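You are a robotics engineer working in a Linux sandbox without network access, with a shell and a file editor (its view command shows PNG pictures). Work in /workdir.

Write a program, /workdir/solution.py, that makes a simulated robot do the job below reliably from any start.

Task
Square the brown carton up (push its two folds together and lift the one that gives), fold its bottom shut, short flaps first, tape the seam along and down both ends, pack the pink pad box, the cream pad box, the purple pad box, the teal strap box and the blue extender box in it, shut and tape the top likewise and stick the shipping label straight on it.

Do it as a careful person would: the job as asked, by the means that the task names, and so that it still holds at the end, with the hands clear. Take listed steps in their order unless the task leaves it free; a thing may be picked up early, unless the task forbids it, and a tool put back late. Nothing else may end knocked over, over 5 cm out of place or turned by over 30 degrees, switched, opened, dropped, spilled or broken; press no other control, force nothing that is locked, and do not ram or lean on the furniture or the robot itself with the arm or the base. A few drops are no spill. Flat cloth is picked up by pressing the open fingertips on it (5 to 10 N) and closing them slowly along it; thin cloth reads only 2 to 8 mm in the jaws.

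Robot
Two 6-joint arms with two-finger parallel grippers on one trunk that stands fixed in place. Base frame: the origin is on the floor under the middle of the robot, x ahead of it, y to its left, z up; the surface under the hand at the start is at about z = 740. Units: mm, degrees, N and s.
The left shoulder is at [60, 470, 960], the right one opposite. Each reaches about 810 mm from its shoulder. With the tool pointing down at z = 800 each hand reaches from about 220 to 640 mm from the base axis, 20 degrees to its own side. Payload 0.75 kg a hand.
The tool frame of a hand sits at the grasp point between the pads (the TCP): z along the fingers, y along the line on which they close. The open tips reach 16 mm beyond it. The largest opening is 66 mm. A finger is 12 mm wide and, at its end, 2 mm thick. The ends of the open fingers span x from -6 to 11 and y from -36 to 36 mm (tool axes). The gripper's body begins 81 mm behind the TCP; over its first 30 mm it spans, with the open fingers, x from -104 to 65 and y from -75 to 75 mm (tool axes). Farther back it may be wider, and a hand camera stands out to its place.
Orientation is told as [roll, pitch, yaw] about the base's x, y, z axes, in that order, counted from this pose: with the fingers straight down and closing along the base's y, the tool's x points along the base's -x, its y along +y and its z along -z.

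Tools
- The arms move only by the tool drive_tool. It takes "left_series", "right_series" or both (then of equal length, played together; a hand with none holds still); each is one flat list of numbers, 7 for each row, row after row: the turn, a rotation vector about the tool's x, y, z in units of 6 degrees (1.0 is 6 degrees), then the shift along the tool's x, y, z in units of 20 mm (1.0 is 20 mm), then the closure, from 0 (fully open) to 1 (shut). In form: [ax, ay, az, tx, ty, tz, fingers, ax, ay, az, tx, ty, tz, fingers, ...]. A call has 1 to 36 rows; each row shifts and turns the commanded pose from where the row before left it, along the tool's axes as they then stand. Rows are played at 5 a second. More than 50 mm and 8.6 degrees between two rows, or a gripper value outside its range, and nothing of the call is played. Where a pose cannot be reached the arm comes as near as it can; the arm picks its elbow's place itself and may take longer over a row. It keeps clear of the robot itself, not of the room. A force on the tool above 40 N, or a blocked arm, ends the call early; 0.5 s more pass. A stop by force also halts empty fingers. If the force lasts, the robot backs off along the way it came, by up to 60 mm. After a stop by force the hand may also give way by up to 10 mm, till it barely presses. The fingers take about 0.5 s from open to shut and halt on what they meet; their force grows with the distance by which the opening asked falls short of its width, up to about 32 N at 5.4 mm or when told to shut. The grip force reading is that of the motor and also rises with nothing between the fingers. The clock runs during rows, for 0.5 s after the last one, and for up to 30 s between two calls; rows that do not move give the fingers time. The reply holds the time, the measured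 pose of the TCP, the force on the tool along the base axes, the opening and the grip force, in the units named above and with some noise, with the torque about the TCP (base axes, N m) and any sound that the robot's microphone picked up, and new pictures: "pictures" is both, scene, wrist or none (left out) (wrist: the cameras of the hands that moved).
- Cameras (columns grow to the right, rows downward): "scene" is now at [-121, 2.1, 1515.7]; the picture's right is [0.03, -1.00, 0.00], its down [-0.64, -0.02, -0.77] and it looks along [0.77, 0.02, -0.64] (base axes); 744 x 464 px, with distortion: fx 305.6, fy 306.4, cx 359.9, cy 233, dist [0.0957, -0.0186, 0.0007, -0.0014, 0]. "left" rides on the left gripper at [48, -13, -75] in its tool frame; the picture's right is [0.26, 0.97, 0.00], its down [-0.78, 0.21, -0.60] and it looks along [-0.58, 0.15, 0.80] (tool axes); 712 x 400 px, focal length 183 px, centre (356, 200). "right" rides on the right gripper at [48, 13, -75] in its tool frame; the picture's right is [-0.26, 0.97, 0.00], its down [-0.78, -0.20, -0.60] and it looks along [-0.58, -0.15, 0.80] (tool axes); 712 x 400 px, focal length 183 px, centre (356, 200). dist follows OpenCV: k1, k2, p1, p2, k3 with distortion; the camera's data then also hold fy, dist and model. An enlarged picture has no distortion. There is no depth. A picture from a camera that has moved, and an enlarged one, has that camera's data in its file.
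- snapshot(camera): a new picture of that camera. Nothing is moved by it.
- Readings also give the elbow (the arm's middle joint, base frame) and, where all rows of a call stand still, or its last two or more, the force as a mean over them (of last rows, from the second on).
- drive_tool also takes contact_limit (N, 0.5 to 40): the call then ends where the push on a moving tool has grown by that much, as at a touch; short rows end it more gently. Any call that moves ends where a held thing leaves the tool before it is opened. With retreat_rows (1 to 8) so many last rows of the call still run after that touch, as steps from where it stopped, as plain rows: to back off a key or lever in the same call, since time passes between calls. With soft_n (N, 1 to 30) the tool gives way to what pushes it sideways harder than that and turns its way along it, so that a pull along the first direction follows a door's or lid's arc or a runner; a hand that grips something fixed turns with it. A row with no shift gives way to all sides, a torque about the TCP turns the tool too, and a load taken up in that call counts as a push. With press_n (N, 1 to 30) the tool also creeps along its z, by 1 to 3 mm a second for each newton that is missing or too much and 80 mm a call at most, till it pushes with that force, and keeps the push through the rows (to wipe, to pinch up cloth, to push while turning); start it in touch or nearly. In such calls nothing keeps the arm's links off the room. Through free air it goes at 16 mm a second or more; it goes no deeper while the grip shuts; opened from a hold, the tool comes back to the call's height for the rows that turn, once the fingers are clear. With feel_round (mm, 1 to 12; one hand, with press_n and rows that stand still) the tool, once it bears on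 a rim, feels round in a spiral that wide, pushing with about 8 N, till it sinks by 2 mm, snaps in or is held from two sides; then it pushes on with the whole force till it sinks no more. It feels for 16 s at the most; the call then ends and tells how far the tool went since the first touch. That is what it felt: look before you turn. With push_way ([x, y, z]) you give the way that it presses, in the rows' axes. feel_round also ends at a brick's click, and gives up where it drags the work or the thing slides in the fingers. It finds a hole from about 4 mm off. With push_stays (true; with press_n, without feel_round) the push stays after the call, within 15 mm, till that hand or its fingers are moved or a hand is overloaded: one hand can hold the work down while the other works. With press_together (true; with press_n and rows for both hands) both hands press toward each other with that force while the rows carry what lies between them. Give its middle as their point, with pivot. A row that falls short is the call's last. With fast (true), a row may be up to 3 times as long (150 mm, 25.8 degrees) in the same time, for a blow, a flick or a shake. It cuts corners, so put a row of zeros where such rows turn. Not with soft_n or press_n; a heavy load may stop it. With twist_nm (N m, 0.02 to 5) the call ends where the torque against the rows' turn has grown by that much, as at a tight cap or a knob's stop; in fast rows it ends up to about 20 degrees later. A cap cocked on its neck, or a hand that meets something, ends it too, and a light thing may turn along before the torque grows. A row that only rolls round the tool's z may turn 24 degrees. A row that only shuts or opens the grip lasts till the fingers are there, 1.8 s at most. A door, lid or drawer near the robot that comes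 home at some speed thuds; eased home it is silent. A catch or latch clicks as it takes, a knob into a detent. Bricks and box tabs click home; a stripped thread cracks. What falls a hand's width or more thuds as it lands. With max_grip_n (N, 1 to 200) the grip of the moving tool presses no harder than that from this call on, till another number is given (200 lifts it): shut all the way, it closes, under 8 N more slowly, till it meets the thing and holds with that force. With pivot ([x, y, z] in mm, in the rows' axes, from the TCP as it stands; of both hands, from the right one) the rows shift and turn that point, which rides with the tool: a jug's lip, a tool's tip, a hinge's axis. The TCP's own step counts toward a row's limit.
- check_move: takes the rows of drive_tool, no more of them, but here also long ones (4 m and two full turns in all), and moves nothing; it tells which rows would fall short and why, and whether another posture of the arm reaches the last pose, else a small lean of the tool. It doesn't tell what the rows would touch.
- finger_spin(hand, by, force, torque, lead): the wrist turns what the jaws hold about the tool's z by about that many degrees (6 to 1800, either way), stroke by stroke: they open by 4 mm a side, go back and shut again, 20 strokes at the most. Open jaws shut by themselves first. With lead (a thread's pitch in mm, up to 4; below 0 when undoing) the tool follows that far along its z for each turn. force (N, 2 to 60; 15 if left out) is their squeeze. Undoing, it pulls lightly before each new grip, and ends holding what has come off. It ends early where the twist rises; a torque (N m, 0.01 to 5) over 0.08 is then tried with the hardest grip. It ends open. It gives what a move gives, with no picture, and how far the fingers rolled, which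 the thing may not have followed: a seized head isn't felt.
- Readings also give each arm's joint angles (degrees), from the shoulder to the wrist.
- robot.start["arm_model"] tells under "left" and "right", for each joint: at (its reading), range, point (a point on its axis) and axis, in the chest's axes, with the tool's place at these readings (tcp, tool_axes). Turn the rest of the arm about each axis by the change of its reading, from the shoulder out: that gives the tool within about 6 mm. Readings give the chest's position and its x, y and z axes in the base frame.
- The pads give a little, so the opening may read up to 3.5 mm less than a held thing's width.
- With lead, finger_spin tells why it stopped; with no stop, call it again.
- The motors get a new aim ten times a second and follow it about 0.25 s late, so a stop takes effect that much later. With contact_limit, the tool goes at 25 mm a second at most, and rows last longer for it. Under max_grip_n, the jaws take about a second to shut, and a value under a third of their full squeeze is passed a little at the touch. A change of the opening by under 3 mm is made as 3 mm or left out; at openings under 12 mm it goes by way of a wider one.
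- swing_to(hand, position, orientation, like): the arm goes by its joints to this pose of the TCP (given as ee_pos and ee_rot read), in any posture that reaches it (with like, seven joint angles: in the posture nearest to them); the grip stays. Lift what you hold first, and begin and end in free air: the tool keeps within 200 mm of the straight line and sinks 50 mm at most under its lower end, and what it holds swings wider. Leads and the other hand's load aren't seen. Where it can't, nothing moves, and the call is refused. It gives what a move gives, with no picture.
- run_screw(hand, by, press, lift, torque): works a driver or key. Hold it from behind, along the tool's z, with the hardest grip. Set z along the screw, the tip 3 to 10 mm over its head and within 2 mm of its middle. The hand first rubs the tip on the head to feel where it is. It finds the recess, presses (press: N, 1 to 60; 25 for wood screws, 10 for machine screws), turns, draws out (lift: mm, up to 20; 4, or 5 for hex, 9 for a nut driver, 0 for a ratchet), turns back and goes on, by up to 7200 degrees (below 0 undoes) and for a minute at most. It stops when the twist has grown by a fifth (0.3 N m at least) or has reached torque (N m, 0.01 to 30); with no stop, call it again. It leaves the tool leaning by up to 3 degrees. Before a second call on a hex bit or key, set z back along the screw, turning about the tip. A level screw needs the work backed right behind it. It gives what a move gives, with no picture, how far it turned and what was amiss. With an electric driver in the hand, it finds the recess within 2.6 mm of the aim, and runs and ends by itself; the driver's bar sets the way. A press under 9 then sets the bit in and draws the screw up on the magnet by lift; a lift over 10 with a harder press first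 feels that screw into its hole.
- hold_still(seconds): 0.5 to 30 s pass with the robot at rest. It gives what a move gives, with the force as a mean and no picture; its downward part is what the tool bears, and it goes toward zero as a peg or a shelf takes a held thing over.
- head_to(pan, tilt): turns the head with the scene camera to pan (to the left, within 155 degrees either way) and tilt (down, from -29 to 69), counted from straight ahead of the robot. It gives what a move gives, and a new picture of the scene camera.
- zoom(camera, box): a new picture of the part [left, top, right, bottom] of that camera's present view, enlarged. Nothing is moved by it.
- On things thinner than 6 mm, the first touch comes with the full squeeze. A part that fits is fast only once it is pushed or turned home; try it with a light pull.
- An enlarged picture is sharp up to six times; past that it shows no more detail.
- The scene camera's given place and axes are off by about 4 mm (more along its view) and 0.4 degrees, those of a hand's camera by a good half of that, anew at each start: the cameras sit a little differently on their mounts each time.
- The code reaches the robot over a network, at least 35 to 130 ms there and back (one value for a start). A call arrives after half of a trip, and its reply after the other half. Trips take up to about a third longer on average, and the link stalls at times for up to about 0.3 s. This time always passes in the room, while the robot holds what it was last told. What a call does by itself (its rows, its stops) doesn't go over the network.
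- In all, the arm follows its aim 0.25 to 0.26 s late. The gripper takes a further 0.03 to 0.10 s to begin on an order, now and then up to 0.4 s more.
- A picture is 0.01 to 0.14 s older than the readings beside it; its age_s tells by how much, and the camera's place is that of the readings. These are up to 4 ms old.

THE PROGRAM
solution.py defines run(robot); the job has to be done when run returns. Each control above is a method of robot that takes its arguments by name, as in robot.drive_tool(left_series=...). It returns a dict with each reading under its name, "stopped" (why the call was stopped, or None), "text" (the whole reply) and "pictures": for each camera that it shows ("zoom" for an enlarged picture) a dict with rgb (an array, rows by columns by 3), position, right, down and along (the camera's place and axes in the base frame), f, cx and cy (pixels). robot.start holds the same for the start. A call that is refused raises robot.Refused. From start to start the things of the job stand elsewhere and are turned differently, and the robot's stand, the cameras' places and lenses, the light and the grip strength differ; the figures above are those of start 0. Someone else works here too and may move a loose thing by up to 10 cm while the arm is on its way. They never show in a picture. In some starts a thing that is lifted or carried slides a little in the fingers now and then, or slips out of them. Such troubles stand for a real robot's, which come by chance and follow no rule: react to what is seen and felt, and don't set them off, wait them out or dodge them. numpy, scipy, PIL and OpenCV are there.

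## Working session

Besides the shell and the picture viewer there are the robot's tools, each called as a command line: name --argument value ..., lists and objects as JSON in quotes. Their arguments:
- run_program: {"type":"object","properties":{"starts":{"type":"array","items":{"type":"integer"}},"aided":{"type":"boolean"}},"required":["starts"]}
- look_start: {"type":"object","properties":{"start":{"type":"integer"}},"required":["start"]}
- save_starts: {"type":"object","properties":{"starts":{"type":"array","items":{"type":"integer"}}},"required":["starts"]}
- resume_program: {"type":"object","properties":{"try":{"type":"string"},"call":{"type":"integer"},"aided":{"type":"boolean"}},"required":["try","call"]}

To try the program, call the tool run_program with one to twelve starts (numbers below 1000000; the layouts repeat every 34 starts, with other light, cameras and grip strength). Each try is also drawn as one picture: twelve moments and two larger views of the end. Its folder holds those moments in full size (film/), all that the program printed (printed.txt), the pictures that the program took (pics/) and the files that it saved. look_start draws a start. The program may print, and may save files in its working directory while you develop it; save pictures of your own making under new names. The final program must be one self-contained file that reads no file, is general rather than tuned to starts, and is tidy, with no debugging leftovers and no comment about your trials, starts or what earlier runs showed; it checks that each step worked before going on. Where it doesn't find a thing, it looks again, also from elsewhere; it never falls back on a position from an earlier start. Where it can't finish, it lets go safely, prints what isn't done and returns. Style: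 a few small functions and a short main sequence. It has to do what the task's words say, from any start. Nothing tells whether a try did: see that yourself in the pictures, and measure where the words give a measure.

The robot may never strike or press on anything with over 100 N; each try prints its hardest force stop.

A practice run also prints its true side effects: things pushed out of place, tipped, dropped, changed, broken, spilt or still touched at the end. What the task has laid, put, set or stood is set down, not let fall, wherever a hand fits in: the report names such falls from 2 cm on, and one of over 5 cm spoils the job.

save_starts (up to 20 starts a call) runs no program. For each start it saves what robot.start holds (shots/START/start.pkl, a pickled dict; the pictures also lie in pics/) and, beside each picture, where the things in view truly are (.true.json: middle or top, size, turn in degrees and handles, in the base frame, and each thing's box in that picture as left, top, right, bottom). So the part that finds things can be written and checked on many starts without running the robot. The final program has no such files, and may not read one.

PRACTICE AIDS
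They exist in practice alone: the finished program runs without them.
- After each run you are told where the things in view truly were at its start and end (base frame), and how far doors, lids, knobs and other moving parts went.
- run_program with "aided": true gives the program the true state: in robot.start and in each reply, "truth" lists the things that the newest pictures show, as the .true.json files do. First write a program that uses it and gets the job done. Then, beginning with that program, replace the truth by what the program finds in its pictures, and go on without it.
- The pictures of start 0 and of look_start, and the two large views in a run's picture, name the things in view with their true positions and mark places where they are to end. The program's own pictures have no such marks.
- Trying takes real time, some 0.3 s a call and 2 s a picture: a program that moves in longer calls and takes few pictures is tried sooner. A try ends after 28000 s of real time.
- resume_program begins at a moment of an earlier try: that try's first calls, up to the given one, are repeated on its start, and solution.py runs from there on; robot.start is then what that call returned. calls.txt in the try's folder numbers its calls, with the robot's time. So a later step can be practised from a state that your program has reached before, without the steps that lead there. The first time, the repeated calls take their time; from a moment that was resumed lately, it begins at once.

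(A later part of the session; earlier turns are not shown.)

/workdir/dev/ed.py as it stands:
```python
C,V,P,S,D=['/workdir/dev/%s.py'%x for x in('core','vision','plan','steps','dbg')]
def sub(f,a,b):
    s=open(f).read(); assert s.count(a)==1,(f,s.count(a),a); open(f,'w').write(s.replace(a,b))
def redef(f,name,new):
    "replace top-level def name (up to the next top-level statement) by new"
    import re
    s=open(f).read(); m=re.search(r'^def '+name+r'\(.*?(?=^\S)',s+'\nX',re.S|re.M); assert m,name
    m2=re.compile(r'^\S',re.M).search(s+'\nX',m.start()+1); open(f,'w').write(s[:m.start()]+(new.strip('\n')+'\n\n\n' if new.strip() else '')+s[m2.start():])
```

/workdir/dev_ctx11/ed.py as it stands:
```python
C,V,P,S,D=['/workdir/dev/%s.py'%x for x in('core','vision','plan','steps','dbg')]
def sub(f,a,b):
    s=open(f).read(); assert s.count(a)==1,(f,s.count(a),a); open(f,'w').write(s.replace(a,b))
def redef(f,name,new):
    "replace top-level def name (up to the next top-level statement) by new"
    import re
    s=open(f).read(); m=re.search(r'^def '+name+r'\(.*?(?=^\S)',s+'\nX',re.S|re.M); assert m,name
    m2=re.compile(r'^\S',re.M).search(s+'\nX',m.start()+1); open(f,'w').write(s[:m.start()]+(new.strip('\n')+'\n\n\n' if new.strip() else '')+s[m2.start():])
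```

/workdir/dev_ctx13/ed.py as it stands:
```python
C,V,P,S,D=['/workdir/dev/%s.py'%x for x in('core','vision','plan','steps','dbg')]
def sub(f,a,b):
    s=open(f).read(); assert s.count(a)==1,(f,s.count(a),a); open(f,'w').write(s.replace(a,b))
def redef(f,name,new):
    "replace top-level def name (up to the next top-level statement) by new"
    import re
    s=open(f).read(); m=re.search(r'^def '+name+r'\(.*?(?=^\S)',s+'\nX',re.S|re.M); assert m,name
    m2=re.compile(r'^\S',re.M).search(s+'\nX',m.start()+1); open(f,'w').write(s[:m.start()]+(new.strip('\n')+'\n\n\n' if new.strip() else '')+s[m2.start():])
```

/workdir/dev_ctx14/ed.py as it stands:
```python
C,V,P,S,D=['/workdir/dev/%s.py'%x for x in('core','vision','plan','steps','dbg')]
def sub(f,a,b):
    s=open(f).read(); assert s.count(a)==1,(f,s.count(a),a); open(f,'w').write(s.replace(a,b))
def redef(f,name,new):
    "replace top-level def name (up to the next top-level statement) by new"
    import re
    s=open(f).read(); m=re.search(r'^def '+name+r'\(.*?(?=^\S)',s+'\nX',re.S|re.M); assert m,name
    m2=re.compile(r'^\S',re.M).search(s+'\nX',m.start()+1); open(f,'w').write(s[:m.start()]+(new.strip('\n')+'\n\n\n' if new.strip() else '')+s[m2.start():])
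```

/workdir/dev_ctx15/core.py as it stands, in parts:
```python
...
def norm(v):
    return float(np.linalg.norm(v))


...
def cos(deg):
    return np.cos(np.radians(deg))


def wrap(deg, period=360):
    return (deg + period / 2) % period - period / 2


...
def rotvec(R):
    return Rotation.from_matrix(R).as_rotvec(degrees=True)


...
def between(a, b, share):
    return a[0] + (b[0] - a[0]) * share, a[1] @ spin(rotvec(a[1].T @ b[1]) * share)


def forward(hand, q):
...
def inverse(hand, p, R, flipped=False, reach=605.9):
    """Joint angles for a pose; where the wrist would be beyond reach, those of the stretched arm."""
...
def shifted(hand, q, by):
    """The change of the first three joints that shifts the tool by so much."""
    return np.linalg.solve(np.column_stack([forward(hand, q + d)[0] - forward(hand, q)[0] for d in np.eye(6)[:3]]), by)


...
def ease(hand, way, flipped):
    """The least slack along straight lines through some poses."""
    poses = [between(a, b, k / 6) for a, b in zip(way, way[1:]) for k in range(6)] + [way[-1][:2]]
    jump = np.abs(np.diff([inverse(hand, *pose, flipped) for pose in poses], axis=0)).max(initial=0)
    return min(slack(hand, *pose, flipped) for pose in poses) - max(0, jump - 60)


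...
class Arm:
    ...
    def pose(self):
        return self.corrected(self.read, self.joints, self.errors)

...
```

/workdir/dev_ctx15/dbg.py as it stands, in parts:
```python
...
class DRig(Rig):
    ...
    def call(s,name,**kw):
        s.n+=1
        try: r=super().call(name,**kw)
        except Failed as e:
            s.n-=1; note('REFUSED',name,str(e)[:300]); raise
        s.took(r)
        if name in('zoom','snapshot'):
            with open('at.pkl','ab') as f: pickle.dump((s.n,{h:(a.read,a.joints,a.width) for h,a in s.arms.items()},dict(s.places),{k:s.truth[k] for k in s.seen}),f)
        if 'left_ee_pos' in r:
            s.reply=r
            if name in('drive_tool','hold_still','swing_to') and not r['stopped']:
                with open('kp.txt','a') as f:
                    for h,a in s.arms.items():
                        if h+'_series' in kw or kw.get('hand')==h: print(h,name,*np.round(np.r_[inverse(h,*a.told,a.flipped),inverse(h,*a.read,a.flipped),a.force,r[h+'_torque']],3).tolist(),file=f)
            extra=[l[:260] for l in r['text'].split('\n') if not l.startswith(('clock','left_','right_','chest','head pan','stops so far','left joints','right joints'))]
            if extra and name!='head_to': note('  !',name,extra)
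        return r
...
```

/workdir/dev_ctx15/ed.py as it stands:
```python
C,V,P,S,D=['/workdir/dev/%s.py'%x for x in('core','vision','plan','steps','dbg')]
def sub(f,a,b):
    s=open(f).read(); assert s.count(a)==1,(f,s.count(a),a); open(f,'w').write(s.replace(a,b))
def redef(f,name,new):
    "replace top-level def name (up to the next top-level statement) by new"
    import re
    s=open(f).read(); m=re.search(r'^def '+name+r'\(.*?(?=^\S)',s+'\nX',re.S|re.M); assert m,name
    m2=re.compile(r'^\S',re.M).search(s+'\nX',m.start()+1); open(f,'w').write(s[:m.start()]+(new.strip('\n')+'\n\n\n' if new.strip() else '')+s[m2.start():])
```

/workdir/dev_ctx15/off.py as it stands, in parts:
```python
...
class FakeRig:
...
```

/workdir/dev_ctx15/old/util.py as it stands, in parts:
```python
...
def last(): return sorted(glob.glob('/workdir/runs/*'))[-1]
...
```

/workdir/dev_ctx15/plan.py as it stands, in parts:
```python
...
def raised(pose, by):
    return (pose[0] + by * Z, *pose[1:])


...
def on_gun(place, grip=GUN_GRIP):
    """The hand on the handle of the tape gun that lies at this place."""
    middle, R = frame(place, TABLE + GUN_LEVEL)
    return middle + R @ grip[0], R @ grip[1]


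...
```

```bash
cd /workdir && cat dev/plan.py
```

```text
# ---------------------------------------------------------------- poses of the hands

HAND = np.vstack([block((-6, 8), (-36, 36), (16,)), block((-15, 15), (-44, 44), (-20,)), block((-30, 30), (-58, 58), (-55,)),
                  block((-35, 35), (-75, -38, 0, 38, 75), (-81, -105)), block((65,), (-27, 0, 27), (-63, -92)),
                  block((-104,), (-23, 23), (-100, -138)), block((-35, 35), (-35, 35), (-150, -200))])  # its corners, fingers open
TIPPED = 14.0
HOLD = 16.0  # the newtons with which the left hand keeps the carton in place
SLIDE = 95.0  # how far the carton is taken away from the goods while its walls rise
CREEP = vec(-9, -7, -4.5)  # how the carton gives way while its flaps are folded
SLOTS = {"pink": (62, 7), "cream": (0, 4), "purple": (-62, 7), "teal": (31, 45), "blue": (-31, 45)}  # along the carton, and above the table
GUN_GRIP = vec(-76, -27, -2), aim(vec(sin(34), 0, -cos(34)), Y)  # the hand, from the middle of the tape gun's roll
GUN_HUNG = GUN_GRIP[0], turn(Y, -6) @ GUN_GRIP[1]  # the same, once the gun has sagged in the jaws


def tip(p, R, *closure):
    """The pose that puts the fingertips at p."""
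    return (p - 16 * R[:, 2], R, *closure)


def raised(pose, by):
    return (pose[0] + by * Z, *pose[1:])


def on_flat(hand, flat, up):
    """Shut fingertips on this hand's part of the flat carton, leaning toward their shoulder as far as their reach needs."""
    middle, R = frame(flat, TABLE + up)
    p = middle + R @ (vec(-115, -85, 11) if hand == "left" else vec(110, 0, 13.5))
    out = (p - SHOULDER[hand]) * vec(1, 1, 0)
    lean = np.interp(norm(out), [480, 680], [0, 33])
    return tip(p + 8 * sin(lean) * Z, turn(Z, heading(out)) @ aim(vec(sin(lean), 0, -cos(lean)), Y), SHUT)


def behind_fold(flat, angle, slide=0.0, up=0.0):
    """The left fingertips behind the carton's left fold, leaning away from the wall that rises there and toward their shoulder."""
    (middle, R), tilt = frame(flat), np.interp(angle, [64, 90], [22, 50])
    axes = turn(Z, np.clip(-70 - flat[2], 0, 25)) @ aim(vec(sin(tilt), 0, -cos(tilt)), Y)
    return tip(middle + R @ vec(slide - 220, -10, up), R @ axes, SHUT)


def at_fold(flat, angle, press, slide=0.0):
    """The right fingertips pressed on the carton's right fold, which has risen by angle."""
    (middle, R), share = frame(flat), np.interp(angle, [50, 90], [0, 1])
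    tilt = 12 - 37 * share
    p = vec(33 + slide, -10, -1) + (170 - press) * vec(cos(angle), 0, sin(angle)) - 8 * share * vec(sin(tilt - 18), 0, cos(tilt - 18))
    return tip(middle + R @ p, R @ aim(vec(-sin(tilt), 0, -cos(tilt)), -Y), SHUT)


def clasp(hand, middle, R, swing, gap):
    """Open fingertips on this hand's end wall. R's x runs to the right end; swing leans the hand from straight down toward R's y."""
    inward = R[:, 0] * (1 if hand == "left" else -1)
    along = R @ vec(0, sin(swing), -cos(swing))
    z, x = sin(83) * inward + cos(83) * along, sin(83) * along - cos(83) * inward
    return tip(middle - (LONG + 2 + gap) * inward, aim(z, np.cross(z, x)), opening(44))


def own_end(hand, R):
    """The carton's axes as this hand sees them, with x running inward from its end."""
    return R if hand == "left" else R @ turn(Z, 180)


def short_flap(hand, rim, R, angle):
    """Shut fingertips that have pushed this hand's short flap in by that angle."""
    R, lean = own_end(hand, R), np.interp(angle, [0, 90, 130], [45, 40, 30])
    touch = vec(3.5 - LONG, 0, -4) + turn(Y, angle) @ vec(-6, 0, 55)
    return tip(rim + R @ touch, R @ aim(vec(sin(lean), 0, -cos(lean)), Y), SHUT)


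def long_flap(hand, rim, R, angle, inset, height, *closure):
    """Fingertips on both faces of a long flap (the left hand's is the near one) that is turned in by angle."""
    R, flap = own_end(hand, R), turn(X, -angle)
    p = vec(inset - LONG, 3.5 - WIDE, 0) + flap @ vec(0, -1.75, height)
    return tip(rim + R @ p, R @ flap @ aim(vec(1, 0, -1), Y), *closure)


def far_flap(rim, R, angle, press=0.0):
    """The right hand's shut fingertips on the middle of the far flap, which they have pushed in by angle."""
    touch = vec(0, WIDE - 3.5, -press) + turn(X, angle) @ vec(0, 8, 58)
    share = np.interp(angle, [40, 90], [0, 1])
    return tip(rim + R @ touch, R @ turn(X, -10 * share) @ turn(Y, 40 - 12 * share) @ aim(-Z, -Y), SHUT)


def near_flap(rim, R, angle, inset=62.0):
    """The left hand's open fingers, nearly level. One has pushed the near flap in by angle; at 90 they span the seam."""
    touch = vec(inset - LONG, 36.5 - WIDE, 8) + turn(X, -angle) @ vec(0, -3.5, 52)
    return tip(rim + R @ touch, R @ turn(Z, 22) @ aim(vec(cos(24), 0, -sin(24)), Y), OPEN)


def beyond_seam(rim, R):
    """The left hand's fingertips on the far flap, clear of the tape gun's way."""
    return tip(rim + R @ vec(-98, 70, 8), R @ turn(Z, -27) @ aim(vec(cos(19), 0, -sin(19)), Y), opening(18))


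def on_gun(place, grip=GUN_GRIP):
    """The hand on the handle of the tape gun that lies at this place."""
    middle, R = frame(place, TABLE + GUN_LEVEL)
    return middle + R @ grip[0], R @ grip[1]


def gun_on(rim, R, along, height, lean, grip):
    """The hand's pose when the gun's roller is at this place over the seam and its handle leans to the left by lean.

    A handle that leans far is also tipped toward the robot, which keeps the hand within easy reach.
    """
    axes = R @ turn(X, np.interp(lean, [25, 46], [0, TIPPED])) @ turn(Y, -lean) @ np.column_stack([-Z, X, -Y])
    return rim + R @ vec(along, 0, height) + axes @ (grip[0] - ROLLER), axes @ grip[1]


def stroke(rim, R, grip):
    """The corners of the hand's way when it tapes."""
    stops = (LONG + 30, 40, 20), (LONG + 25, -28, 9), (LONG - 4, 22, 14), (-100, 12, 12), (-LONG - 24, 2, 47), (-LONG, -28, 52)
    poses = [gun_on(rim, R, *at, grip) for at in stops]
    return [*poses[:2], gun_on(rim, R, LONG, -28, 9, (grip[0], grip[1] @ turn(Z, 20))), *poses[2:]]


def on_box(name, place, foot, lean=20, tilt=0):
    """Fingertips on the long sides of a box that stands so high off the table. They point along its heading by lean."""
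    top, R = frame(place, TABLE + foot + GOODS[name][2])
    return tip(top + R @ vec(8, 0, -16), R @ turn(X, tilt) @ aim(vec(sin(lean), 0, -cos(lean)), Y))


def in_slot(name, carton_place, up=0.0):
    """The right hand with a box so far over its place in the carton, leaning so as to keep clear of the flaps."""
    along, foot = SLOTS[name]
    place = carton_place + turn(Z, carton_place[2]) @ vec(along * np.interp(up, [42, 58], [1, 0.8]), np.interp(up, [30, 80], [6, 18]), 90)
    return on_box(name, place, foot + up + abs(along) / 12, 20, -along / 5)


def on_label(place, level, along, up, tilt, gap=0.0):
    """Fingers above and below the near end of a label, pointing along it and down by tilt. The lower tip is at along and up."""
    middle, R = frame(place, level)
    axes = R @ aim(vec(cos(tilt), 0, -sin(tilt)), Z)
    return tip(middle + R @ vec(along, 0, up) + gap / 2 * axes[:, 1], axes, opening(gap))


def on_top(place, along, up):
    """The right hand's open fingertips side by side on the label that lies at this place on the carton."""
    middle, R = frame(place, TABLE + UNDER["top"] + 2 * DEEP + 3.5)
    return tip(middle + R @ vec(along, 0, up), R @ aim(-Z, -Y), opening(46))


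# ---------------------------------------------------------------- choosing places

STAND = 182.0  # the x at which the robot's own base plate ends
BULK = {"stand": [block((0, STAND + 10), (-700, 700), (40, 103))], "goods board": cuboid(*BOARD),
        "label": [block((-57, 80), (-70, 70), (0, 75))],
        "tape gun": [block((-54, 54), (-22, 22), (0, 58)), block((-38, 38), (-38, 38), (0, 58)), block((-22, 22), (-54, 54), (0, 58)),
                     block((-190, -40), (-38, -16), (0, 46)), block((40, 117), (-73, -25), (0, 58))],
        **{name: cuboid(*size, 8) for name, size in GOODS.items()}}


def room(points, bulks):
    """The least distance from some points to some blocks, each given with its place."""
    least = np.inf
    for solids, place in bulks:
        origin, R = frame(place)
        local = (points - origin) @ R
        for solid in solids:
            outside = np.maximum(solid.min(0) - local, local - solid.max(0))
            least = min(least, (np.linalg.norm(np.maximum(outside, 0), axis=1) + np.minimum(outside.max(1), 0)).min())
    return least


def in_the_way(rig, *but):
    return [(BULK[name], place) for name, place in {**rig.places, "stand": vec(0, 0, 0)}.items() if name in BULK and name not in but]


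def corners_of(*poses, fingers=66):
    hand = HAND - (HAND[:, 2:] > -60) * np.sign(HAND) * vec(0, 33 - fingers / 2, 0)
    return np.vstack([hand @ pose[1].T + pose[0] for pose in poses])


def footprint(place, half_length, half_width):
    xs, ys = np.linspace(-half_length, half_length, 13), np.linspace(-half_width, half_width, 9)
    return placed([np.vstack([block(xs, ys[[0, -1]], (4,)), block(xs[[0, -1]], ys, (4,))])], *place)[0]


def best(candidates, margins, enough=np.inf):
    """The candidate whose least margin is the greatest, or the first one with enough of it."""
    found = -np.inf, None
    for candidate in candidates:
        least = np.inf
        for margin in margins(candidate):
            least = min(least, margin)
            if least <= found[0]:
                break
        else:
            found = least, candidate
            if least >= enough:
                break
    note(f"  best {found[0]:.0f} {found[1]}")
    return found[1]


def squaring_place(rig, flat):
    """The nearest place from which both hands get at the flat carton's folds, with the left arm stiff against the push."""
    def margins(place):
        lefts, right = [behind_fold(place, 0), behind_fold(place, 76, SLIDE, 10), behind_fold(place, 90, SLIDE, 10)], at_fold(place, 2, -13)
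        yield 52 - heading(lefts[0][0] - SHOULDER["left"]) + place[2]
        yield comfort("left", lefts) * 0.7
        yield footprint(place, 140, DEEP)[:, 0].min() - rig.edge + 8
        yield footprint(place, 206, 137)[:, 0].min() - STAND
        yield room(corners_of(*lefts, fingers=0), in_the_way(rig)) + 3
        yield room(corners_of(right, fingers=0), in_the_way(rig))
        yield room(footprint(place, 206, 137), in_the_way(rig)) + 3
        yield room(footprint((flat + place) / 2, 206, 137), in_the_way(rig)) + 10

    turns = np.arange(0, max(1, -78 - flat[2]), 7)
    shifts = sorted(block(range(-60, 61, 10), range(-100, 21, 20), turns), key=lambda shift: norm(shift * vec(1, 1, 2)))
    return best([flat + turn(Z, flat[2]) @ shift for shift in shifts], margins, 8)


def gun_margins(place, height, gun):
    """How far the carton is from the tape gun, and from the hand that takes it."""
    yield room(footprint(place, LONG, WIDE), [(BULK["tape gun"], gun)]) / 2
    yield room(corners_of(on_gun(gun), fingers=45), [(cuboid(2 * LONG, 2 * WIDE, height), place)]) / 2


def taping_margins(rig, place, height):
    """How well the hands can hold and tape a carton of this height, and fetch the gun past it."""
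    rim, R = frame(place, TABLE + height)
    on_table = np.sort((rim + block((-LONG, LONG), (-WIDE,), (0,)) @ R.T)[:, 0]) - rig.edge
    yield min((on_table[0] + 50) / 2, on_table[1] / 2.5)
    yield comfort("right", stroke(rim, R, GUN_HUNG))
    yield inverse("right", *stroke(rim, R, GUN_HUNG)[-2])[2] - 35
    yield comfort("left", [beyond_seam(rim, R)])
    yield from gun_margins(place, height, rig.places["tape gun"])


def closing_margins(rig, place, height):
    """How well both hands can fold the flaps of a carton of this height, and then tape them."""
    rim, R = frame(place, TABLE + height)
    yield room(footprint(place, LONG, WIDE) + 40 * Z, in_the_way(rig)) / 2
    yield room(footprint(place, LONG, WIDE), in_the_way(rig)) / 2
    yield from taping_margins(rig, place + CREEP, height)
    for hand in HANDS:
        last = [near_flap(rim, R, 0), near_flap(rim, R, 90)] if hand == "left" else [far_flap(rim, R, 25), far_flap(rim, R, 90)]
        yield comfort(hand, last + [short_flap(hand, rim, R, 105), long_flap(hand, rim, R, 0, 40, 100), long_flap(hand, rim, R, 50, 40, 0)])


def clasp_margins(rig, place, before, after):
    """How well both hands get at the end walls, and turn with them, between two holds: each across the carton and above the table."""
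    middle, R = frame(place)
    for hand in HANDS:
        poses = [clasp(hand, middle + R @ vec(0, across, height + up), R, swing, gap)
                 for (across, height), swing, gap, up in ((before, 90, 25, 0), (after, 0, -8, 0), (after, 0, 8, 0), (after, 0, 20, 35))]
        yield room(corners_of(*poses), in_the_way(rig))
        yield max(ease(hand, poses, flipped) for flipped in (False, True)) + 5


def work_place(margins):
    """The best place for closing the carton."""
    rough = best(block(range(320, 461, 20), range(-80, -281, -20), range(-54, -91, -6)), margins)
    return best(rough + block((0, -10, 10), (0, -10, 10), (0, -2, 2)), margins)


def bottom_up_place(rig):
    def margins(place):
        yield from closing_margins(rig, place, 2 * DEEP + FLAP)
        yield from clasp_margins(rig, place, (55, DEEP + FLAP), (55, DEEP + FLAP))
        yield from clasp_margins(rig, place + CREEP, (-50, DEEP + FLAP + 15), (55, DEEP + FLAP))

    return work_place(margins)


def upright_place(rig):
    def margins(place):
        yield from closing_margins(rig, place, 2 * DEEP + 3.5)
        yield from gun_margins(place + CREEP, 2 * DEEP + 7, rig.gun_home)
        yield comfort("right", [in_slot(name, place, up) for name in ("pink", "purple") for up in (0, 215)])
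        yield from clasp_margins(rig, place, (-34, WIDE + 55), (55, DEEP + 37))

    return work_place(margins)


def grasp_margins(rig, hand, name, place, lean):
    """How well a hand gets at a box that stands at this place."""
    pose = on_box(name, place, foot_at(rig, place), lean)
    yield room(corners_of(pose), in_the_way(rig, name, "goods board") + [(carton(3.5, FLAP), rig.places["carton"])]) + 5
    yield comfort(hand, [pose, raised(pose, 70)])


def grasp_choice(rig, hand, name, leans):
    """A box's place, headed away from the end that suits a hand best, the lean for it and how well that does."""
    margins = lambda choice: grasp_margins(rig, hand, name, *choice)
    choice = best([(rig.places[name] + end * Z, lean) for lean in leans for end in (0, 180)], margins, 10)
    return (*choice, min(margins(choice)))


def relay_place(rig, name, lean):
    """Where the left hand can set a box down for the right one: on the table or well on the board."""
    others = in_the_way(rig, name, "goods board") + [(carton(3.5, FLAP), rig.places["carton"])]

    def margins(place):
        rim = footprint(place, *np.divide(GOODS[name][:2], 2))
        yield place[0] - rig.edge - 25
        yield room(footprint(place, GOODS[name][0] / 2, 40) + 20 * Z, others)
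        yield board_margin(rig, place) - 25 if foot_at(rig, place) else room(rim, [(BULK["goods board"], rig.places["goods board"])]) + 8
        yield from grasp_margins(rig, "right", name, place, 20)
        yield from grasp_margins(rig, "left", name, place, lean)

    return best(sorted(block(range(260, 521, 15), range(-120, 121, 15), range(-60, 61, 20)), key=lambda place: norm(place - vec(310, 20, 20))), margins, 20)


def board_margin(rig, place):
    """How far a place lies inside the goods board."""
    middle, R = frame(rig.places["goods board"])
    return (np.divide(BOARD[:2], 2) - np.abs((frame(place)[0] - middle) @ R)[:2]).min()


def foot_at(rig, place):
    return BOARD[2] * (board_margin(rig, place) > 0)


def label_tilt(rig):
    """The flattest tilt at which the right hand gets at the label past the carton."""
    def margins(tilt):
        poses = [on_label(rig.places["label"], TABLE + LABEL_LEVEL, along, -6, tilt, 36) for along in (-68, -43)]
        yield room(corners_of(*poses, fingers=36), in_the_way(rig, "label") + [(carton(3.5, 3.5), rig.places["carton"])])
        yield comfort("right", poses)

    return best(range(25, 70, 5), margins, 12)
```

```bash
cd /workdir && cat dev/off.py | head -60; cat dev/m7.py | head -30; ls shots | head -50 | tr '\n' ' '
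```

```text
"""offline helpers: exec(open('/workdir/dev/off.py').read())"""
import os,pickle,json,glob
for p in ('core','vision','plan'): exec(open(f'/workdir/dev/{p}.py').read())
np.set_printoptions(precision=1,suppress=True,linewidth=200)
note=print
class Fake:
    def __init__(s,n): s.start=pickle.load(open(f'/workdir/shots/{n}/start.pkl','rb'))
def startview(n,cam='scene'):
    r=Fake(n); g=Rig(r); return g,View(g,cam,r.start['pictures'][cam])
LAY=json.load(open('/workdir/dev/layouts.json')); LAY=[LAY[str(i)] for i in range(34)]
exec(open('/workdir/dev/clear.py').read())
class FakeRig:
    def __init__(s,n): s.edge=json.load(open('/workdir/dev/lay2.json'))[n]['edge']; s.places={k:np.array(v,float) for k,v in json.load(open('/workdir/dev/lay2.json'))[n]['places'].items()}

def state(g): return ''
def loadview(run,pic,ck='cal',ckrun=None):
    d=pickle.load(open(f'/workdir/runs/{ckrun or run}/ck_{ck}.pkl','rb'))[0]
    g=Rig(Fake(0)); g.scene_errors=d['scene_errors']; g.white=d['white']; g.places=d['places']; g.edge=d['edge']
    j=json.load(open(f'/workdir/runs/{run}/pics/{pic}.json')); j['rgb']=cv2.imread(f'/workdir/runs/{run}/pics/{pic}.png')[:,:,::-1].copy()
    return g,j
def draw(view,solids,name='/workdir/view/a.png'):
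    im=np.ascontiguousarray(view.rgb[:,:,::-1]); im=cv2.resize(im,None,fx=2,fy=2); b,n=outline(view,solids)
    for p in view.project(b@np.vstack(solids)): cv2.circle(im,tuple(int(c) for c in np.round((p+.5)*2-.5)),1,(0,255,0),-1)
    cv2.imwrite(name,im)
def drawfit(view,name,place,out,solids=None):
    t=Target(view,SHAPES[name][0]); S=placed(solids or SHAPES[name][1],*place); im=np.ascontiguousarray(view.rgb[:,:,::-1])
    im[t.layers[...,1]>.5]=im[t.layers[...,1]>.5]//2+(60,0,60)
    b,n=outline(view,S)
    for p in view.project(b@np.vstack(S)): cv2.circle(im,tuple(int(c) for c in np.round(p)),2,(0,0,255),-1)
    b,n,seen,k=find_edges(t,S,4); m=((view.project(b@np.vstack(S))-seen)*n).sum(1)
    for p,e in zip(view.project(b@np.vstack(S)),m): cv2.circle(im,tuple(int(c) for c in np.round(p)),2,(0,255,0) if abs(e)<2.5 else (0,255,255),-1)
    cv2.imwrite(out,im)
def loadck(run,ck,pic):
    d,st=pickle.load(open(f'/workdir/runs/{run}/ck_{ck}.pkl','rb')); g,j=loadview(run,pic,ck)
    for h in HANDS: g.arms[h].__dict__.update(d['_arms'][h])
    g.truth=d['truth']; return g,View(g,'scene',j),st
def overlay(t,S,out,scale=1.6,reach=4):
    view=t.view; im=np.ascontiguousarray(view.rgb[:,:,::-1]); im=cv2.resize(im,None,fx=scale,fy=scale); at=lambda p:tuple(int(c) for c in np.round((p+.5)*scale-.5))
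    b,n=outline(view,S)
    for p in view.project(b@np.vstack(S)): cv2.circle(im,at(p),1,(255,0,0),-1)
    b,n,seen,k=find_edges(t,S,reach); m=((view.project(b@np.vstack(S))-seen)*n).sum(1)
    for p,e in zip(view.project(b@np.vstack(S)),m): cv2.circle(im,at(p),2,(0,255,0) if abs(e)<2.5 else (0,255,255),-1)
    cv2.imwrite(out,im)
def held_gun(arm, grip):
    p, R = arm.pose
    return p - R @ grip[1].T @ grip[0], R @ grip[1].T
def picof(run,call):
    """name of the picture taken by this call (full runs only)"""
    calls=[int(l.split()[0]) for l in open(f'/workdir/runs/{run}/calls.txt') if l.split()[-1] in('zoom','snapshot','head_to')]
    pics=[os.path.basename(f)[:-4] for f in sorted(glob.glob(f'/workdir/runs/{run}/pics/*.png'),key=lambda f:int(os.path.basename(f).split('_')[0])) if not os.path.basename(f).startswith('000')]
    return pics[calls.index(call)]
def ckcall(run,ck): return int(open(f'/workdir/runs/{run}/ck_{ck}.txt').read().split()[0])
exec(open('/workdir/dev/off.py').read())
note=lambda *a:None
import sys,time
for n in eval(sys.argv[1]):
    t=time.process_time()
    g=FakeRig(n); g.gun_home=g.places['tape gun'].copy(); out=[]
    p=bottom_up_place(g)
    m=[*closing_margins(g,p,187.5),*clasp_margins(g,p+CREEP,(-50,DEEP+FLAP+15),(55,DEEP+FLAP))]
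    g.places['tape gun']=vec(480,min(g.gun_home[1],-560),5); q=upright_place(g)
    k=[*closing_margins(g,q,104.5),*clasp_margins(g,q,(-34,WIDE+55),(55,DEEP+37)),*gun_margins(q+CREEP,108,g.gun_home),comfort("right",[in_slot(name,q,up) for name in("pink","purple") for up in(0,215)])]
    N='up foot edge gun gunq3 lhold gunfoot gunhand lflap rflap lroom lease rroom rease homefoot homehand slot'.split()
    low=lambda m:' '.join(f'{N[i]}={m[i]:.0f}' for i in np.argsort(m)[:5])
    print(n,*p.astype(int),low(m),'|',*q.astype(int),low(k),f'{time.process_time()-t:.0f}s',flush=True)
0 1 10 11 12 13 14 15 16 17 18 19 2 20 21 22 23 24 25 26 27 28 29 3 30 31 32 33 4 5 6 7 8 9 
```

```bash
cd /workdir && cat > dev/g1.py <<'E'
exec(open('/workdir/dev/off.py').read())
note=lambda *a:None
for n in range(34):
    g=FakeRig(n); pl=g.places['tape gun']; pose=on_gun(pl)
    way=[(pose[0]-170*pose[1][:,2],pose[1]),pose]
    e=[ease('right',way,f) for f in (False,True)]; f=e[1]>e[0]
    e2=[ease('right',[pose,raised(pose,260)],k) for k in (False,True)]
    print(n,pl.round(),'ease',np.round(e),'lift',np.round(e2),'q',inverse('right',*pose,f).round(),'up260',inverse('right',*raised(pose,260),f).round()[3:])
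E
python3 dev/g1.py; grep -n "^right" runs/104_start85/kp.txt | awk '$6>150||$6<-150' | head -20 | cut -c1-160
```

```text
0 [ 510. -440.  -11.] ease [8. 8.] lift [7. 7.] q [   9.   22.  139. -141.   17.  158.] up260 [-16.  45.  28.]
1 [ 467. -358.    3.] ease [6. 6.] lift [2. 2.] q [  19.   20.  146. -154.   20.  168.] up260 [-13.  45.  22.]
2 [ 412. -593.    4.] ease [20. 21.] lift [20. 20.] q [-44.  19. 146. -70. -26.  25.] up260 [-150.  -57.  120.]
3 [ 547. -491.    8.] ease [8. 8.] lift [7. 7.] q [ -14.   26.  129.  117.   14. -137.] up260 [ 17.  45. -31.]
4 [ 466. -444.   24.] ease [18. 18.] lift [16. 16.] q [ -17.   21.  141.  113.   23. -150.] up260 [ 27.  52. -53.]
5 [ 505. -476.   26.] ease [19. 19.] lift [19. 19.] q [ -21.   25.  130.   90.   24. -131.] up260 [ 30.  55. -60.]
6 [ 474. -443.    9.] ease [6. 6.] lift [3. 3.] q [  -7.   20.  145.  153.   20. -168.] up260 [ 13.  45. -23.]
7 [ 483. -543.   -3.] ease [8. 8.] lift [6. 6.] q [ -21.   21.  142.  145.   18. -162.] up260 [ 15.  45. -27.]
8 [ 544. -363.   18.] ease [3. 3.] lift [2. 2.] q [   5.   26.  129.  137.   11. -148.] up260 [ 11.  43. -19.]
9 [ 554. -418.   13.] ease [5. 5.] lift [4. 4.] q [  -3.   26.  128.  129.   11. -142.] up260 [ 13.  44. -22.]
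10 [ 529. -540.   10.] ease [14. 14.] lift [14. 14.] q [ -24.   26.  128.  100.   19. -130.] up260 [ 24.  50. -46.]
11 [ 518. -423.   32.] ease [19. 19.] lift [19. 19.] q [ -14.   27.  127.   87.   24. -127.] up260 [ 29.  55. -58.]
12 [ 489. -485.    3.] ease [5. 5.] lift [-1. -1.] q [ -12.   21.  143.  153.   18. -166.] up260 [ 12.  44. -21.]
13 [ 480. -453.   -7.] ease [2. 3.] lift [-25. -25.] q [  3.  19. 146.  16. -20.  -7.] up260 [ 172.  -44. -167.]
14 [ 468. -378.   27.] ease [14. 14.] lift [12. 12.] q [  -4.   21.  141.  125.   21. -154.] up260 [ 23.  49. -42.]
15 [ 491. -580.    7.] ease [16. 16.] lift [16. 16.] q [ -33.   24.  133.  101.   21. -137.] up260 [ 27.  52. -52.]
16 [ 454. -378.    2.] ease [3. 5.] lift [-7. -7.] q [ 16.  18. 149.  20. -22.  -8.] up260 [ 169.  -45. -161.]
17 [ 459. -400.    8.] ease [-62. -59.] lift [-68. -67.] q [  5.  18. 149.  -5. -21.   2.] up260 [-177.  -44.  175.]
18 [ 462. -477.   11.] ease [13. 13.] lift [11. 11.] q [ -17.   19.  146.  135.   22. -161.] up260 [ 21.  48. -38.]
19 [ 538. -422.   14.] ease [7. 7.] lift [5. 5.] q [  -4.   25.  131.  130.   13. -146.] up260 [ 15.  44. -26.]
20 [ 504. -490.    0.] ease [3. 3.] lift [-15. -15.] q [ -11.   21.  140.  157.   16. -167.] up260 [  9.  43. -16.]
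21 [ 476. -532.   19.] ease [20. 20.] lift [20. 20.] q [ -31.   24.  134.   93.   25. -138.] up260 [ 31.  57. -63.]
22 [ 488. -419.    5.] ease [-47. -47.] lift [-73. -73.] q [  2.  20. 144.  -7. -18.   3.] up260 [-177.  -43.  175.]
23 [ 523. -418.    3.] ease [-117. -117.] lift [-121. -121.] q [  3.  23. 137.  -1. -13.   0.] up260 [-180.  -42.  180.]
24 [ 453. -370.    6.] ease [-4. -2.] lift [-25. -25.] q [ 15.  18. 149.  14. -22.  -5.] up260 [ 173.  -44. -167.]
25 [ 447. -375.   11.] ease [-88. -85.] lift [-84. -83.] q [  9.  18. 150.  -3. -22.   1.] up260 [-179.  -44.  177.]
26 [ 522. -513.    7.] ease [11. 11.] lift [9. 9.] q [ -19.   24.  133.  120.   16. -143.] up260 [ 20.  46. -36.]
27 [ 558. -573.   -2.] ease [7. 7.] lift [6. 6.] q [ -22.   28.  124.  112.   12. -129.] up260 [ 15.  45. -27.]
28 [ 471. -337.   10.] ease [-4. -4.] lift [-37. -37.] q [  18.   20.  144. -166.   18.  173.] up260 [-6. 43. 11.]
29 [ 489. -472.    0.] ease [-7. -7.] lift [-41. -41.] q [  -7.   20.  144.  167.   18. -174.] up260 [  6.  43. -10.]
30 [ 484. -462.    6.] ease [6. 6.] lift [2. 2.] q [  -9.   20.  144.  152.   19. -166.] up260 [ 13.  44. -22.]
31 [ 492. -365.   -2.] ease [9. 9.] lift [8. 8.] q [  19.   21.  141. -139.   18.  159.] up260 [-17.  45.  30.]
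32 [ 480. -538.    8.] ease [16. 16.] lift [14. 14.] q [ -27.   22.  138.  115.   21. -147.] up260 [ 25.  50. -47.]
33 [ 527. -487.   10.] ease [10. 10.] lift [9. 9.] q [ -15.   24.  132.  120.   16. -142.] up260 [ 19.  46. -35.]
151:right drive_tool 25.279 23.309 82.953 -152.242 -78.87 89.468 25.078 22.779 83.248 -151.688 -78.785 89.3 -11.9 -5.1 3.2 0.25 -0.26 -0.19
152:right drive_tool 25.279 23.607 84.377 -152.078 -77.757 88.656 25.201 22.835 84.418 -151.775 -77.538 88.704 4.3 1.8 10.4 -0.11 0.3 0.16
153:right drive_tool 25.279 23.791 84.683 -151.974 -77.332 88.408 25.198 22.855 84.9 -151.719 -76.997 88.457 4.3 1.1 11.6 -0.12 0.33 0.19
154:right drive_tool 25.279 23.98 84.982 -151.866 -76.909 88.161 25.143 22.95 85.061 -151.595 -76.8 88.251 9.7 2.5 16.6 -0.23 0.4 0.26
155:right drive_tool 25.279 24.174 85.275 -151.755 -76.487 87.914 25.051 23.078 84.966 -151.401 -76.664 88.0 5.4 0.2 17.9 -0.17 0.13 0.11
167:right drive_tool 25.279 19.349 77.265 -152.688 -85.668 93.323 25.206 21.633 78.486 -152.767 -85.055 93.01 0.7 -0.7 -6.5 0.17 -0.26 -0.14
168:right drive_tool 24.284 5.812 79.832 -152.667 -85.489 93.252 24.38 7.951 80.173 -152.894 -85.687 93.162 4.7 2.7 -3.8 0.11 -0.33 -0.21
179:right swing_to 4.294 -58.529 148.233 -173.165 -20.752 166.672 4.061 -57.736 148.179 -171.899 -20.709 165.479 9.7 1.9 3.8 0.13 -0.33 -0.08
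180:right drive_tool 3.984 -33.901 157.428 -173.167 -20.888 166.372 3.799 -35.107 158.742 -173.091 -21.199 166.374 -9.4 -1.5 0.6 -0.08 0.38 0.07
181:right drive_tool 5.869 9.12 147.508 -173.183 12.135 173.2 5.846 8.912 147.728 -174.634 11.753 172.736 2.5 2.8 8.7 -0.17 0.38 0.26
182:right drive_tool 6.279 9.289 146.365 -173.184 12.285 173.2 6.377 9.216 147.311 -172.397 12.531 172.638 -8.9 -1.9 4.2 -0.06 0.0 0.07
183:right drive_tool 7.263 9.05 146.722 -173.183 11.479 173.2 7.236 9.301 147.287 -172.967 11.785 172.734 -3.6 0.5 1.0 0.03 -0.35 -0.08
184:right drive_tool 7.485 8.06 147.42 -173.183 11.55 173.2 7.242 9.247 147.651 -174.228 11.594 172.98 8.0 2.4 -3.8 -0.11 0.41 0.17
185:right drive_tool 5.1 19.312 145.753 -173.184 20.944 173.2 4.721 18.94 146.199 -173.71 20.196 173.044 -7.1 -2.0 8.0 -0.02 0.4 0.08
186:right drive_tool 4.605 19.637 147.31 -173.184 22.095 173.2 4.414 19.113 147.008 -173.811 21.2 172.843 4.1 1.8 8.6 -0.01 0.39 -0.02
187:right drive_tool 4.988 19.736 147.813 -173.184 22.622 173.2 4.636 19.335 147.578 -173.568 21.88 173.154 4.3 -1.4 8.1 -0.01 0.44 0.13
188:right drive_tool 5.345 19.142 147.858 -173.184 22.61 173.2 5.272 19.4 147.632 -172.671 22.021 172.684 2.1 0.5 0.3 0.01 -0.07 -0.09
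189:right drive_tool 5.345 19.142 147.858 -173.184 22.61 173.2 5.472 19.406 147.625 -172.372 21.934 172.401 3.5 0.4 0.6 -0.03 -0.22 0.12
190:right drive_tool 7.152 7.687 148.844 -173.184 13.333 173.2 6.795 9.921 149.094 -174.063 13.128 172.804 6.3 2.2 -17.9 -0.16 -0.12 0.12
192:right drive_tool 9.952 -45.964 145.238 -158.344 1.203 148.846 10.364 -30.303 152.939 -165.985 0.861 154.981 12.8 4.6 -5.1 -0.17 0.34 0.02
```

```bash
cd /workdir && grep -n " ! \|FAILED\|at gun\|locate tape gun right" runs/104_start90/log.txt | tail -24 | cut -c1-250; python3 - <<'E'
import re
for run,calls in (('104_start85',range(1030,1039)),('104_start90',range(1036,1051))):
    C=[l.split() for l in open(f'/workdir/runs/{run}/calls.txt')]
    print(C[calls[0]-1],len(C))
E
```

```text
442:[924]   ! drive_tool ['heard: rip']
446:[926]   ! drive_tool ['heard: rip']
450:[928]   ! drive_tool ['heard: rip']
461:[938]   ! drive_tool ['heard: rip']
463:[939]   ! drive_tool ['heard: rip']
466:[941]   ! drive_tool ['heard: snap']
492:[1039]   locate tape gun right [ 483.7 -474.4   -5. ] score 0.73 match 1.00
494:[1047]   at gun pivot -2.8 O-err [  9.3 -41.2 -11.1] w 45.7 
495:[1050]   ! drive_tool ['right hand out of reach, approached as far as the arm can: row 2 (row 2: joint 4, 6 at its end (1 is at the shoulder); short by 20.0 mm and 9.0 degrees)']
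496:[1050] FAILED return_gun a move was cut short: out of reach C [480.0, -180.0, 792.0] -74.0 tilt 90 back.t=90 back.wall=88 front.b=90 front.t=90 left.t=90 right.b=90 right.t=90 right.wall=92
504:[1083]   locate tape gun right [ 498.2 -363.4   13. ] score 0.79 match 1.00
506:[1085]   ! drive_tool ["right hand out of reach, approached as far as the arm can: row 1 (row 1: the arm can't take that pose from this posture; short by 12.0 mm and 4.0 degrees)"]
507:[1085] FAILED return_gun a move was cut short: out of reach C [480.0, -180.0, 792.0] -74.0 tilt 90 back.t=90 back.wall=88 front.t=90 left.t=90 left.wall=92 right.t=90 right.wall=92
511:[1107]   locate tape gun right [ 493.5 -363.8   12.9] score 0.76 match 1.00
513:[1112]   at gun pivot -0.1 O-err [5.6 0.4 0.2] w 45.7 
514:[1115]   ! drive_tool ['stopped in row 6 (right hand): the held thing left the tool; the commanded pose is now the measured one']
515:[1115] FAILED return_gun a move was cut short: stopped in row 6 (right hand): the held thing left the tool; the commanded pose is now the measured one C [480.0, -177.0, 792.0] -73.0 tilt 90 back.t=90 back.wall=88 front.t=90 left.t=90 left.wall=92
519:[1136]   locate tape gun right [ 479.8 -392.3    9.8] score 0.75 match 1.00
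521:[1142]   at gun pivot 0.1 O-err [5.3 2.9 1.2] w 45.9 
527:[1168] FAILED return_gun the tape gun is not in its place C [480.0, -177.0, 792.0] -73.0 tilt 90 back.t=90 back.wall=88 front.t=90 left.t=90 right.t=90 right.wall=92
531:[1189]   locate tape gun right [ 483.6 -478.7   -5.3] score 0.72 match 1.00
533:[1197]   at gun pivot -2.4 O-err [ 11.6 -37.7  -8.7] w 45.9 
534:[1200]   ! drive_tool ['right hand out of reach, approached as far as the arm can: row 2 (row 2: joint 4, 6 at its end (1 is at the shoulder); short by 14.0 mm and 9.0 degrees)']
535:[1200] FAILED return_gun a move was cut short: out of reach C [480.0, -177.0, 792.0] -73.0 tilt 90 back.t=90 back.wall=88 front.t=90 left.t=90 left.wall=92 right.t=90 right.wall=92
['1030', '1540.1', 's', 'swing_to'] 1160
['1036', '1472.8', 's', 'swing_to'] 1228
```

```bash
cd /workdir && cat > dev/kp.py <<'E'
"""python3 dev/kp.py RUN first last [hand]: told/read joints per call"""
import sys,re
run,a,b=sys.argv[1],int(sys.argv[2]),int(sys.argv[3]); hand=(sys.argv[4:] or ['right'])[0]
K=[l.split() for l in open(f'/workdir/runs/{run}/kp.txt')]
if len(K[0])>20:
    for k in K:
        if a<=int(k[-1])<=b and k[0]==hand: print(k[-1],k[1][:5],*[f'{float(x):6.1f}' for x in k[2:8]],'|',*[f'{float(x):6.1f}' for x in k[8:14]],'F',*[f'{float(x):.0f}' for x in k[14:17]])
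else:
    K=[k for k in K if k[0]==hand]
    for i,k in enumerate(K[a:b or None]): print(a+i,k[1][:5],*[f'{float(x):6.1f}' for x in k[2:8]],'|',*[f'{float(x):6.1f}' for x in k[8:14]],'F',*[f'{float(x):.0f}' for x in k[14:17]])
E
python3 dev/kp.py 104_start90 -42 -18; python3 - <<'E'
exec(open('/workdir/dev/ed.py').read())
sub(D,"r[h+'_torque']],3).tolist(),file=f)","r[h+'_torque']],3).tolist(),s.n,file=f)")
E
```

```text
-42 drive   24.3  -33.9  112.6    0.9  100.4    2.4 |   24.3  -34.1  113.3    0.7  100.2    2.5 F 2 -1 1
-41 drive   24.5  -32.3  104.4    0.8  106.7    2.3 |   24.3  -32.4  105.4    0.8  106.3    2.3 F -6 -0 -9
-40 drive   24.5  -32.3  104.4    0.8  106.7    2.3 |   24.5  -32.5  105.4    0.6  106.3    2.3 F 0 -1 -0
-39 drive   24.7  -30.3   97.1    0.6  111.9    2.1 |   24.9  -30.5   97.9    0.5  111.8    2.6 F -5 -3 -9
-38 swing   23.9  -35.1  113.5    0.9  100.0    2.8 |   23.8  -34.3  113.4    0.9  100.2    2.5 F 6 4 7
-37 swing   19.4  -38.4  119.3   31.6   78.9  -28.9 |   19.7  -37.8  119.3   30.9   79.0  -28.4 F 6 2 7
-36 swing   14.7  -41.8  124.8   61.4   59.0  -59.0 |   14.8  -40.9  124.7   60.7   59.5  -58.7 F 7 3 7
-35 swing   10.0  -45.1  130.3   91.1   39.2  -89.2 |   10.0  -44.3  130.3   90.4   39.7  -88.8 F 7 2 5
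-34 swing    5.4  -48.4  135.8  120.9   19.4 -119.5 |    5.4  -47.5  135.7  119.6   19.7 -118.5 F 8 -0 5
-33 swing    0.6  -51.6  141.3  -28.7    0.3   29.5 |    0.6  -50.9  141.4  112.1    0.4 -111.3 F 9 -0 5
-32 swing   -4.0  -54.8  146.9  173.2  -20.3 -173.2 |   -3.2  -54.3  146.9  169.9  -20.4 -170.1 F 9 -0 3
-31 drive   -3.9  -28.5  154.8  173.2  -20.1 -173.2 |   -4.2  -29.0  155.9  173.9  -20.1 -174.2 F -9 3 0
-30 drive   -3.8   10.2  145.9  173.2    9.1 -173.2 |   -4.0   10.4  145.5  172.6    8.9 -172.8 F 2 -1 5
-29 drive   -3.9    9.3  146.2  173.2    9.3 -173.2 |   -3.9   10.5  145.8  173.1    9.2 -173.2 F 7 -1 -1
-28 drive   -4.1    8.4  146.3  173.2    9.5 -173.2 |   -4.0   10.1  145.9  172.9    9.1 -172.7 F 9 -1 -8
-27 drive   -4.9    9.2  146.4  173.2    9.8 -173.2 |   -5.0   10.2  146.1  170.7    9.5 -171.1 F 6 1 -1
-26 drive   -4.0   19.9  145.0  173.2   18.9 -173.2 |   -3.9   19.7  145.8  173.3   18.6 -173.2 F -7 3 8
-25 drive   -2.8   20.3  144.8  173.2   19.7 -173.2 |   -3.0   20.5  145.4  173.3   19.6 -173.3 F -8 1 8
-24 drive   -0.4   20.0  145.0  173.2   20.7 -173.2 |   -0.6   20.6  145.3  173.2   20.7 -173.2 F -4 -2 5
-23 drive    2.8   20.5  144.6  173.2   22.2 -173.2 |    2.7   20.9  145.0  174.0   22.0 -173.8 F -8 -2 8
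-22 drive    2.8   20.5  144.6  173.2   22.2 -173.2 |    2.7   20.9  144.8  173.4   22.0 -174.0 F -3 -2 5
-21 drive   -0.9    8.6  148.5  173.2   15.4 -173.2 |   -0.8   10.9  148.2  172.6   14.8 -173.0 F 10 -0 -16
-20 drive    2.8  -23.1  124.9  -22.6   50.9   25.5 |   -7.1    6.4  147.5  176.5    4.5 -176.7 F -1 -2 -16
-19 drive   -6.9  -43.4  148.3  172.8    4.6 -172.8 |   -8.2  -44.0  149.2  163.1    5.1 -163.6 F 1 -2 -11
```

```bash
cd /workdir && cat > dev/g2.py <<'E'
exec(open('/workdir/dev/off.py').read())
note=lambda *a:None
def nj(hand,p,R,last,bias):
    q = min((inverse(hand, p, R, flipped, 602) for flipped in (False, True)), key=lambda q: abs(wrap(q[3] - last[3]))+bias*abs(q[3]))
    q = last + wrap(q - last)
    excess = q[3] - np.clip(q[3], last[3] - 3 * abs(q[4]), last[3] + 3 * abs(q[4]))
    if excess and q[2] > 40:
        q[3:] = q[3] - excess, q[4] * cos(excess), q[5] + excess
        q[:3] += shifted(hand, q, p - forward(hand, q)[0])
    return q
def sim(pl,bias):
    pose=on_gun(pl); look=(pose[0]-170*pose[1][:,2],pose[1])
    q=inverse('right',*look,False); cur=look; worst=0; dev=0
    for k,(end,step) in enumerate(((raised(pose,70),15),(raised(pose,40),15),(pose,8),(raised(pose,40),5),(raised(pose,260),15))):
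        n=int(np.ceil(norm(end[0]-cur[0])/step))
        for i in range(n):
            P=between(cur,end,(i+1)/n); q=nj('right',*P,q,bias); worst=max(worst,abs(q[3]),abs(q[5]))
            dev=max(dev,norm(rotvec(forward('right',q)[1].T@P[1])))
        cur=end
        if k==2: g=q.copy(); d=norm(rotvec(forward('right',q)[1].T@P[1]))
    return worst,dev,d
rs=np.random.RandomState(0); P=np.c_[rs.uniform(420,570,500),rs.uniform(-580,-330,500),rs.uniform(-15,32,500)]
for bias in (0,.5,.8,1):
    r=np.array([sim(p,bias) for p in P]); print(bias,'>173',(r[:,0]>173).sum(),'>177',(r[:,0]>177).sum(),'>185',(r[:,0]>185).sum(),'dev max',r[:,1].max().round(1),'at grasp',r[:,2].max().round(1))
E
python3 dev/g2.py
```

```text
0 >173 44 >177 14 >185 13 dev max 5.1 at grasp 1.7
0.5 >173 27 >177 1 >185 0 dev max 7.9 at grasp 1.7
0.8 >173 20 >177 0 >185 0 dev max 9.1 at grasp 4.6
1 >173 17 >177 0 >185 0 dev max 9.7 at grasp 4.5
```

```bash
cd /workdir && for k in 80 82 83 87; do echo == $k; awk '$2=="drive_tool" && $7<14 && $7>-14 {printf "%d %s q3=%d q4=%d q5=%d q6=%d; ", NR,$1,$5,$6,$7,$8}' runs/104_start$k/kp.txt | cut -c1-900; echo; done
```

```text
== 80
149 left q3=81 q4=-68 q5=-12 q6=63; 150 left q3=82 q4=-68 q5=-11 q6=63; 151 left q3=83 q4=-69 q5=-10 q6=63; 162 right q3=142 q4=132 q5=11 q6=-139; 163 right q3=142 q4=132 q5=11 q6=-139; 167 right q3=142 q4=132 q5=11 q6=-138; 188 left q3=81 q4=-68 q5=-11 q6=63; 189 left q3=80 q4=-68 q5=-12 q6=63; 190 left q3=77 q4=-108 q5=-12 q6=104; 566 left q3=78 q4=-3 q5=13 q6=5; 568 left q3=78 q4=-4 q5=13 q6=4; 637 left q3=79 q4=-53 q5=-13 q6=48; 678 right q3=142 q4=-38 q5=-13 q6=30; 679 right q3=142 q4=-38 q5=-13 q6=31; 680 right q3=143 q4=-37 q5=-13 q6=30; 681 right q3=143 q4=-37 q5=-13 q6=30; 684 right q3=143 q4=-68 q5=-7 q6=61; 685 right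 q3=141 q4=-82 q5=-7 q6=75; 

== 82
237 left q3=83 q4=-75 q5=-13 q6=66; 238 left q3=84 q4=-76 q5=-12 q6=66; 239 left q3=84 q4=-76 q5=-12 q6=66; 279 left q3=83 q4=-76 q5=-12 q6=66; 280 left q3=82 q4=-75 q5=-13 q6=66; 281 left q3=79 q4=-107 q5=-13 q6=99; 726 left q3=82 q4=-59 q5=-13 q6=50; 

== 83
165 left q3=104 q4=-60 q5=-12 q6=59; 166 left q3=75 q4=-105 q5=-12 q6=105; 167 left q3=77 q4=-78 q5=-7 q6=79; 168 left q3=78 q4=-79 q5=-6 q6=79; 169 left q3=78 q4=-79 q5=-6 q6=79; 210 left q3=77 q4=-79 q5=-7 q6=79; 211 left q3=76 q4=-78 q5=-7 q6=79; 212 left q3=73 q4=-118 q5=-8 q6=120; 301 left q3=92 q4=52 q5=-13 q6=-45; 465 right q3=124 q4=10 q5=12 q6=20; 466 right q3=124 q4=10 q5=12 q6=20; 626 right q3=144 q4=-49 q5=12 q6=-131; 627 right q3=144 q4=-50 q5=10 q6=-132; 628 right q3=143 q4=-48 q5=12 q6=-133; 629 right q3=143 q4=-48 q5=12 q6=-133; 

== 87
235 left q3=82 q4=-73 q5=-13 q6=69; 236 left q3=83 q4=-73 q5=-13 q6=69; 247 right q3=132 q4=97 q5=9 q6=-115; 248 right q3=132 q4=96 q5=9 q6=-113; 249 right q3=132 q4=96 q5=9 q6=-114; 250 right q3=132 q4=98 q5=9 q6=-116; 251 right q3=131 q4=129 q5=13 q6=-148; 252 right q3=131 q4=128 q5=13 q6=-147; 253 right q3=132 q4=127 q5=12 q6=-146; 254 right q3=132 q4=129 q5=13 q6=-147; 255 right q3=132 q4=129 q5=13 q6=-147; 256 right q3=132 q4=98 q5=9 q6=-115; 669 left q3=79 q4=-5 q5=13 q6=10; 671 left q3=79 q4=-6 q5=13 q6=11; 738 left q3=81 q4=-52 q5=-13 q6=49; 779 right q3=134 q4=101 q5=13 q6=-119; 
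```

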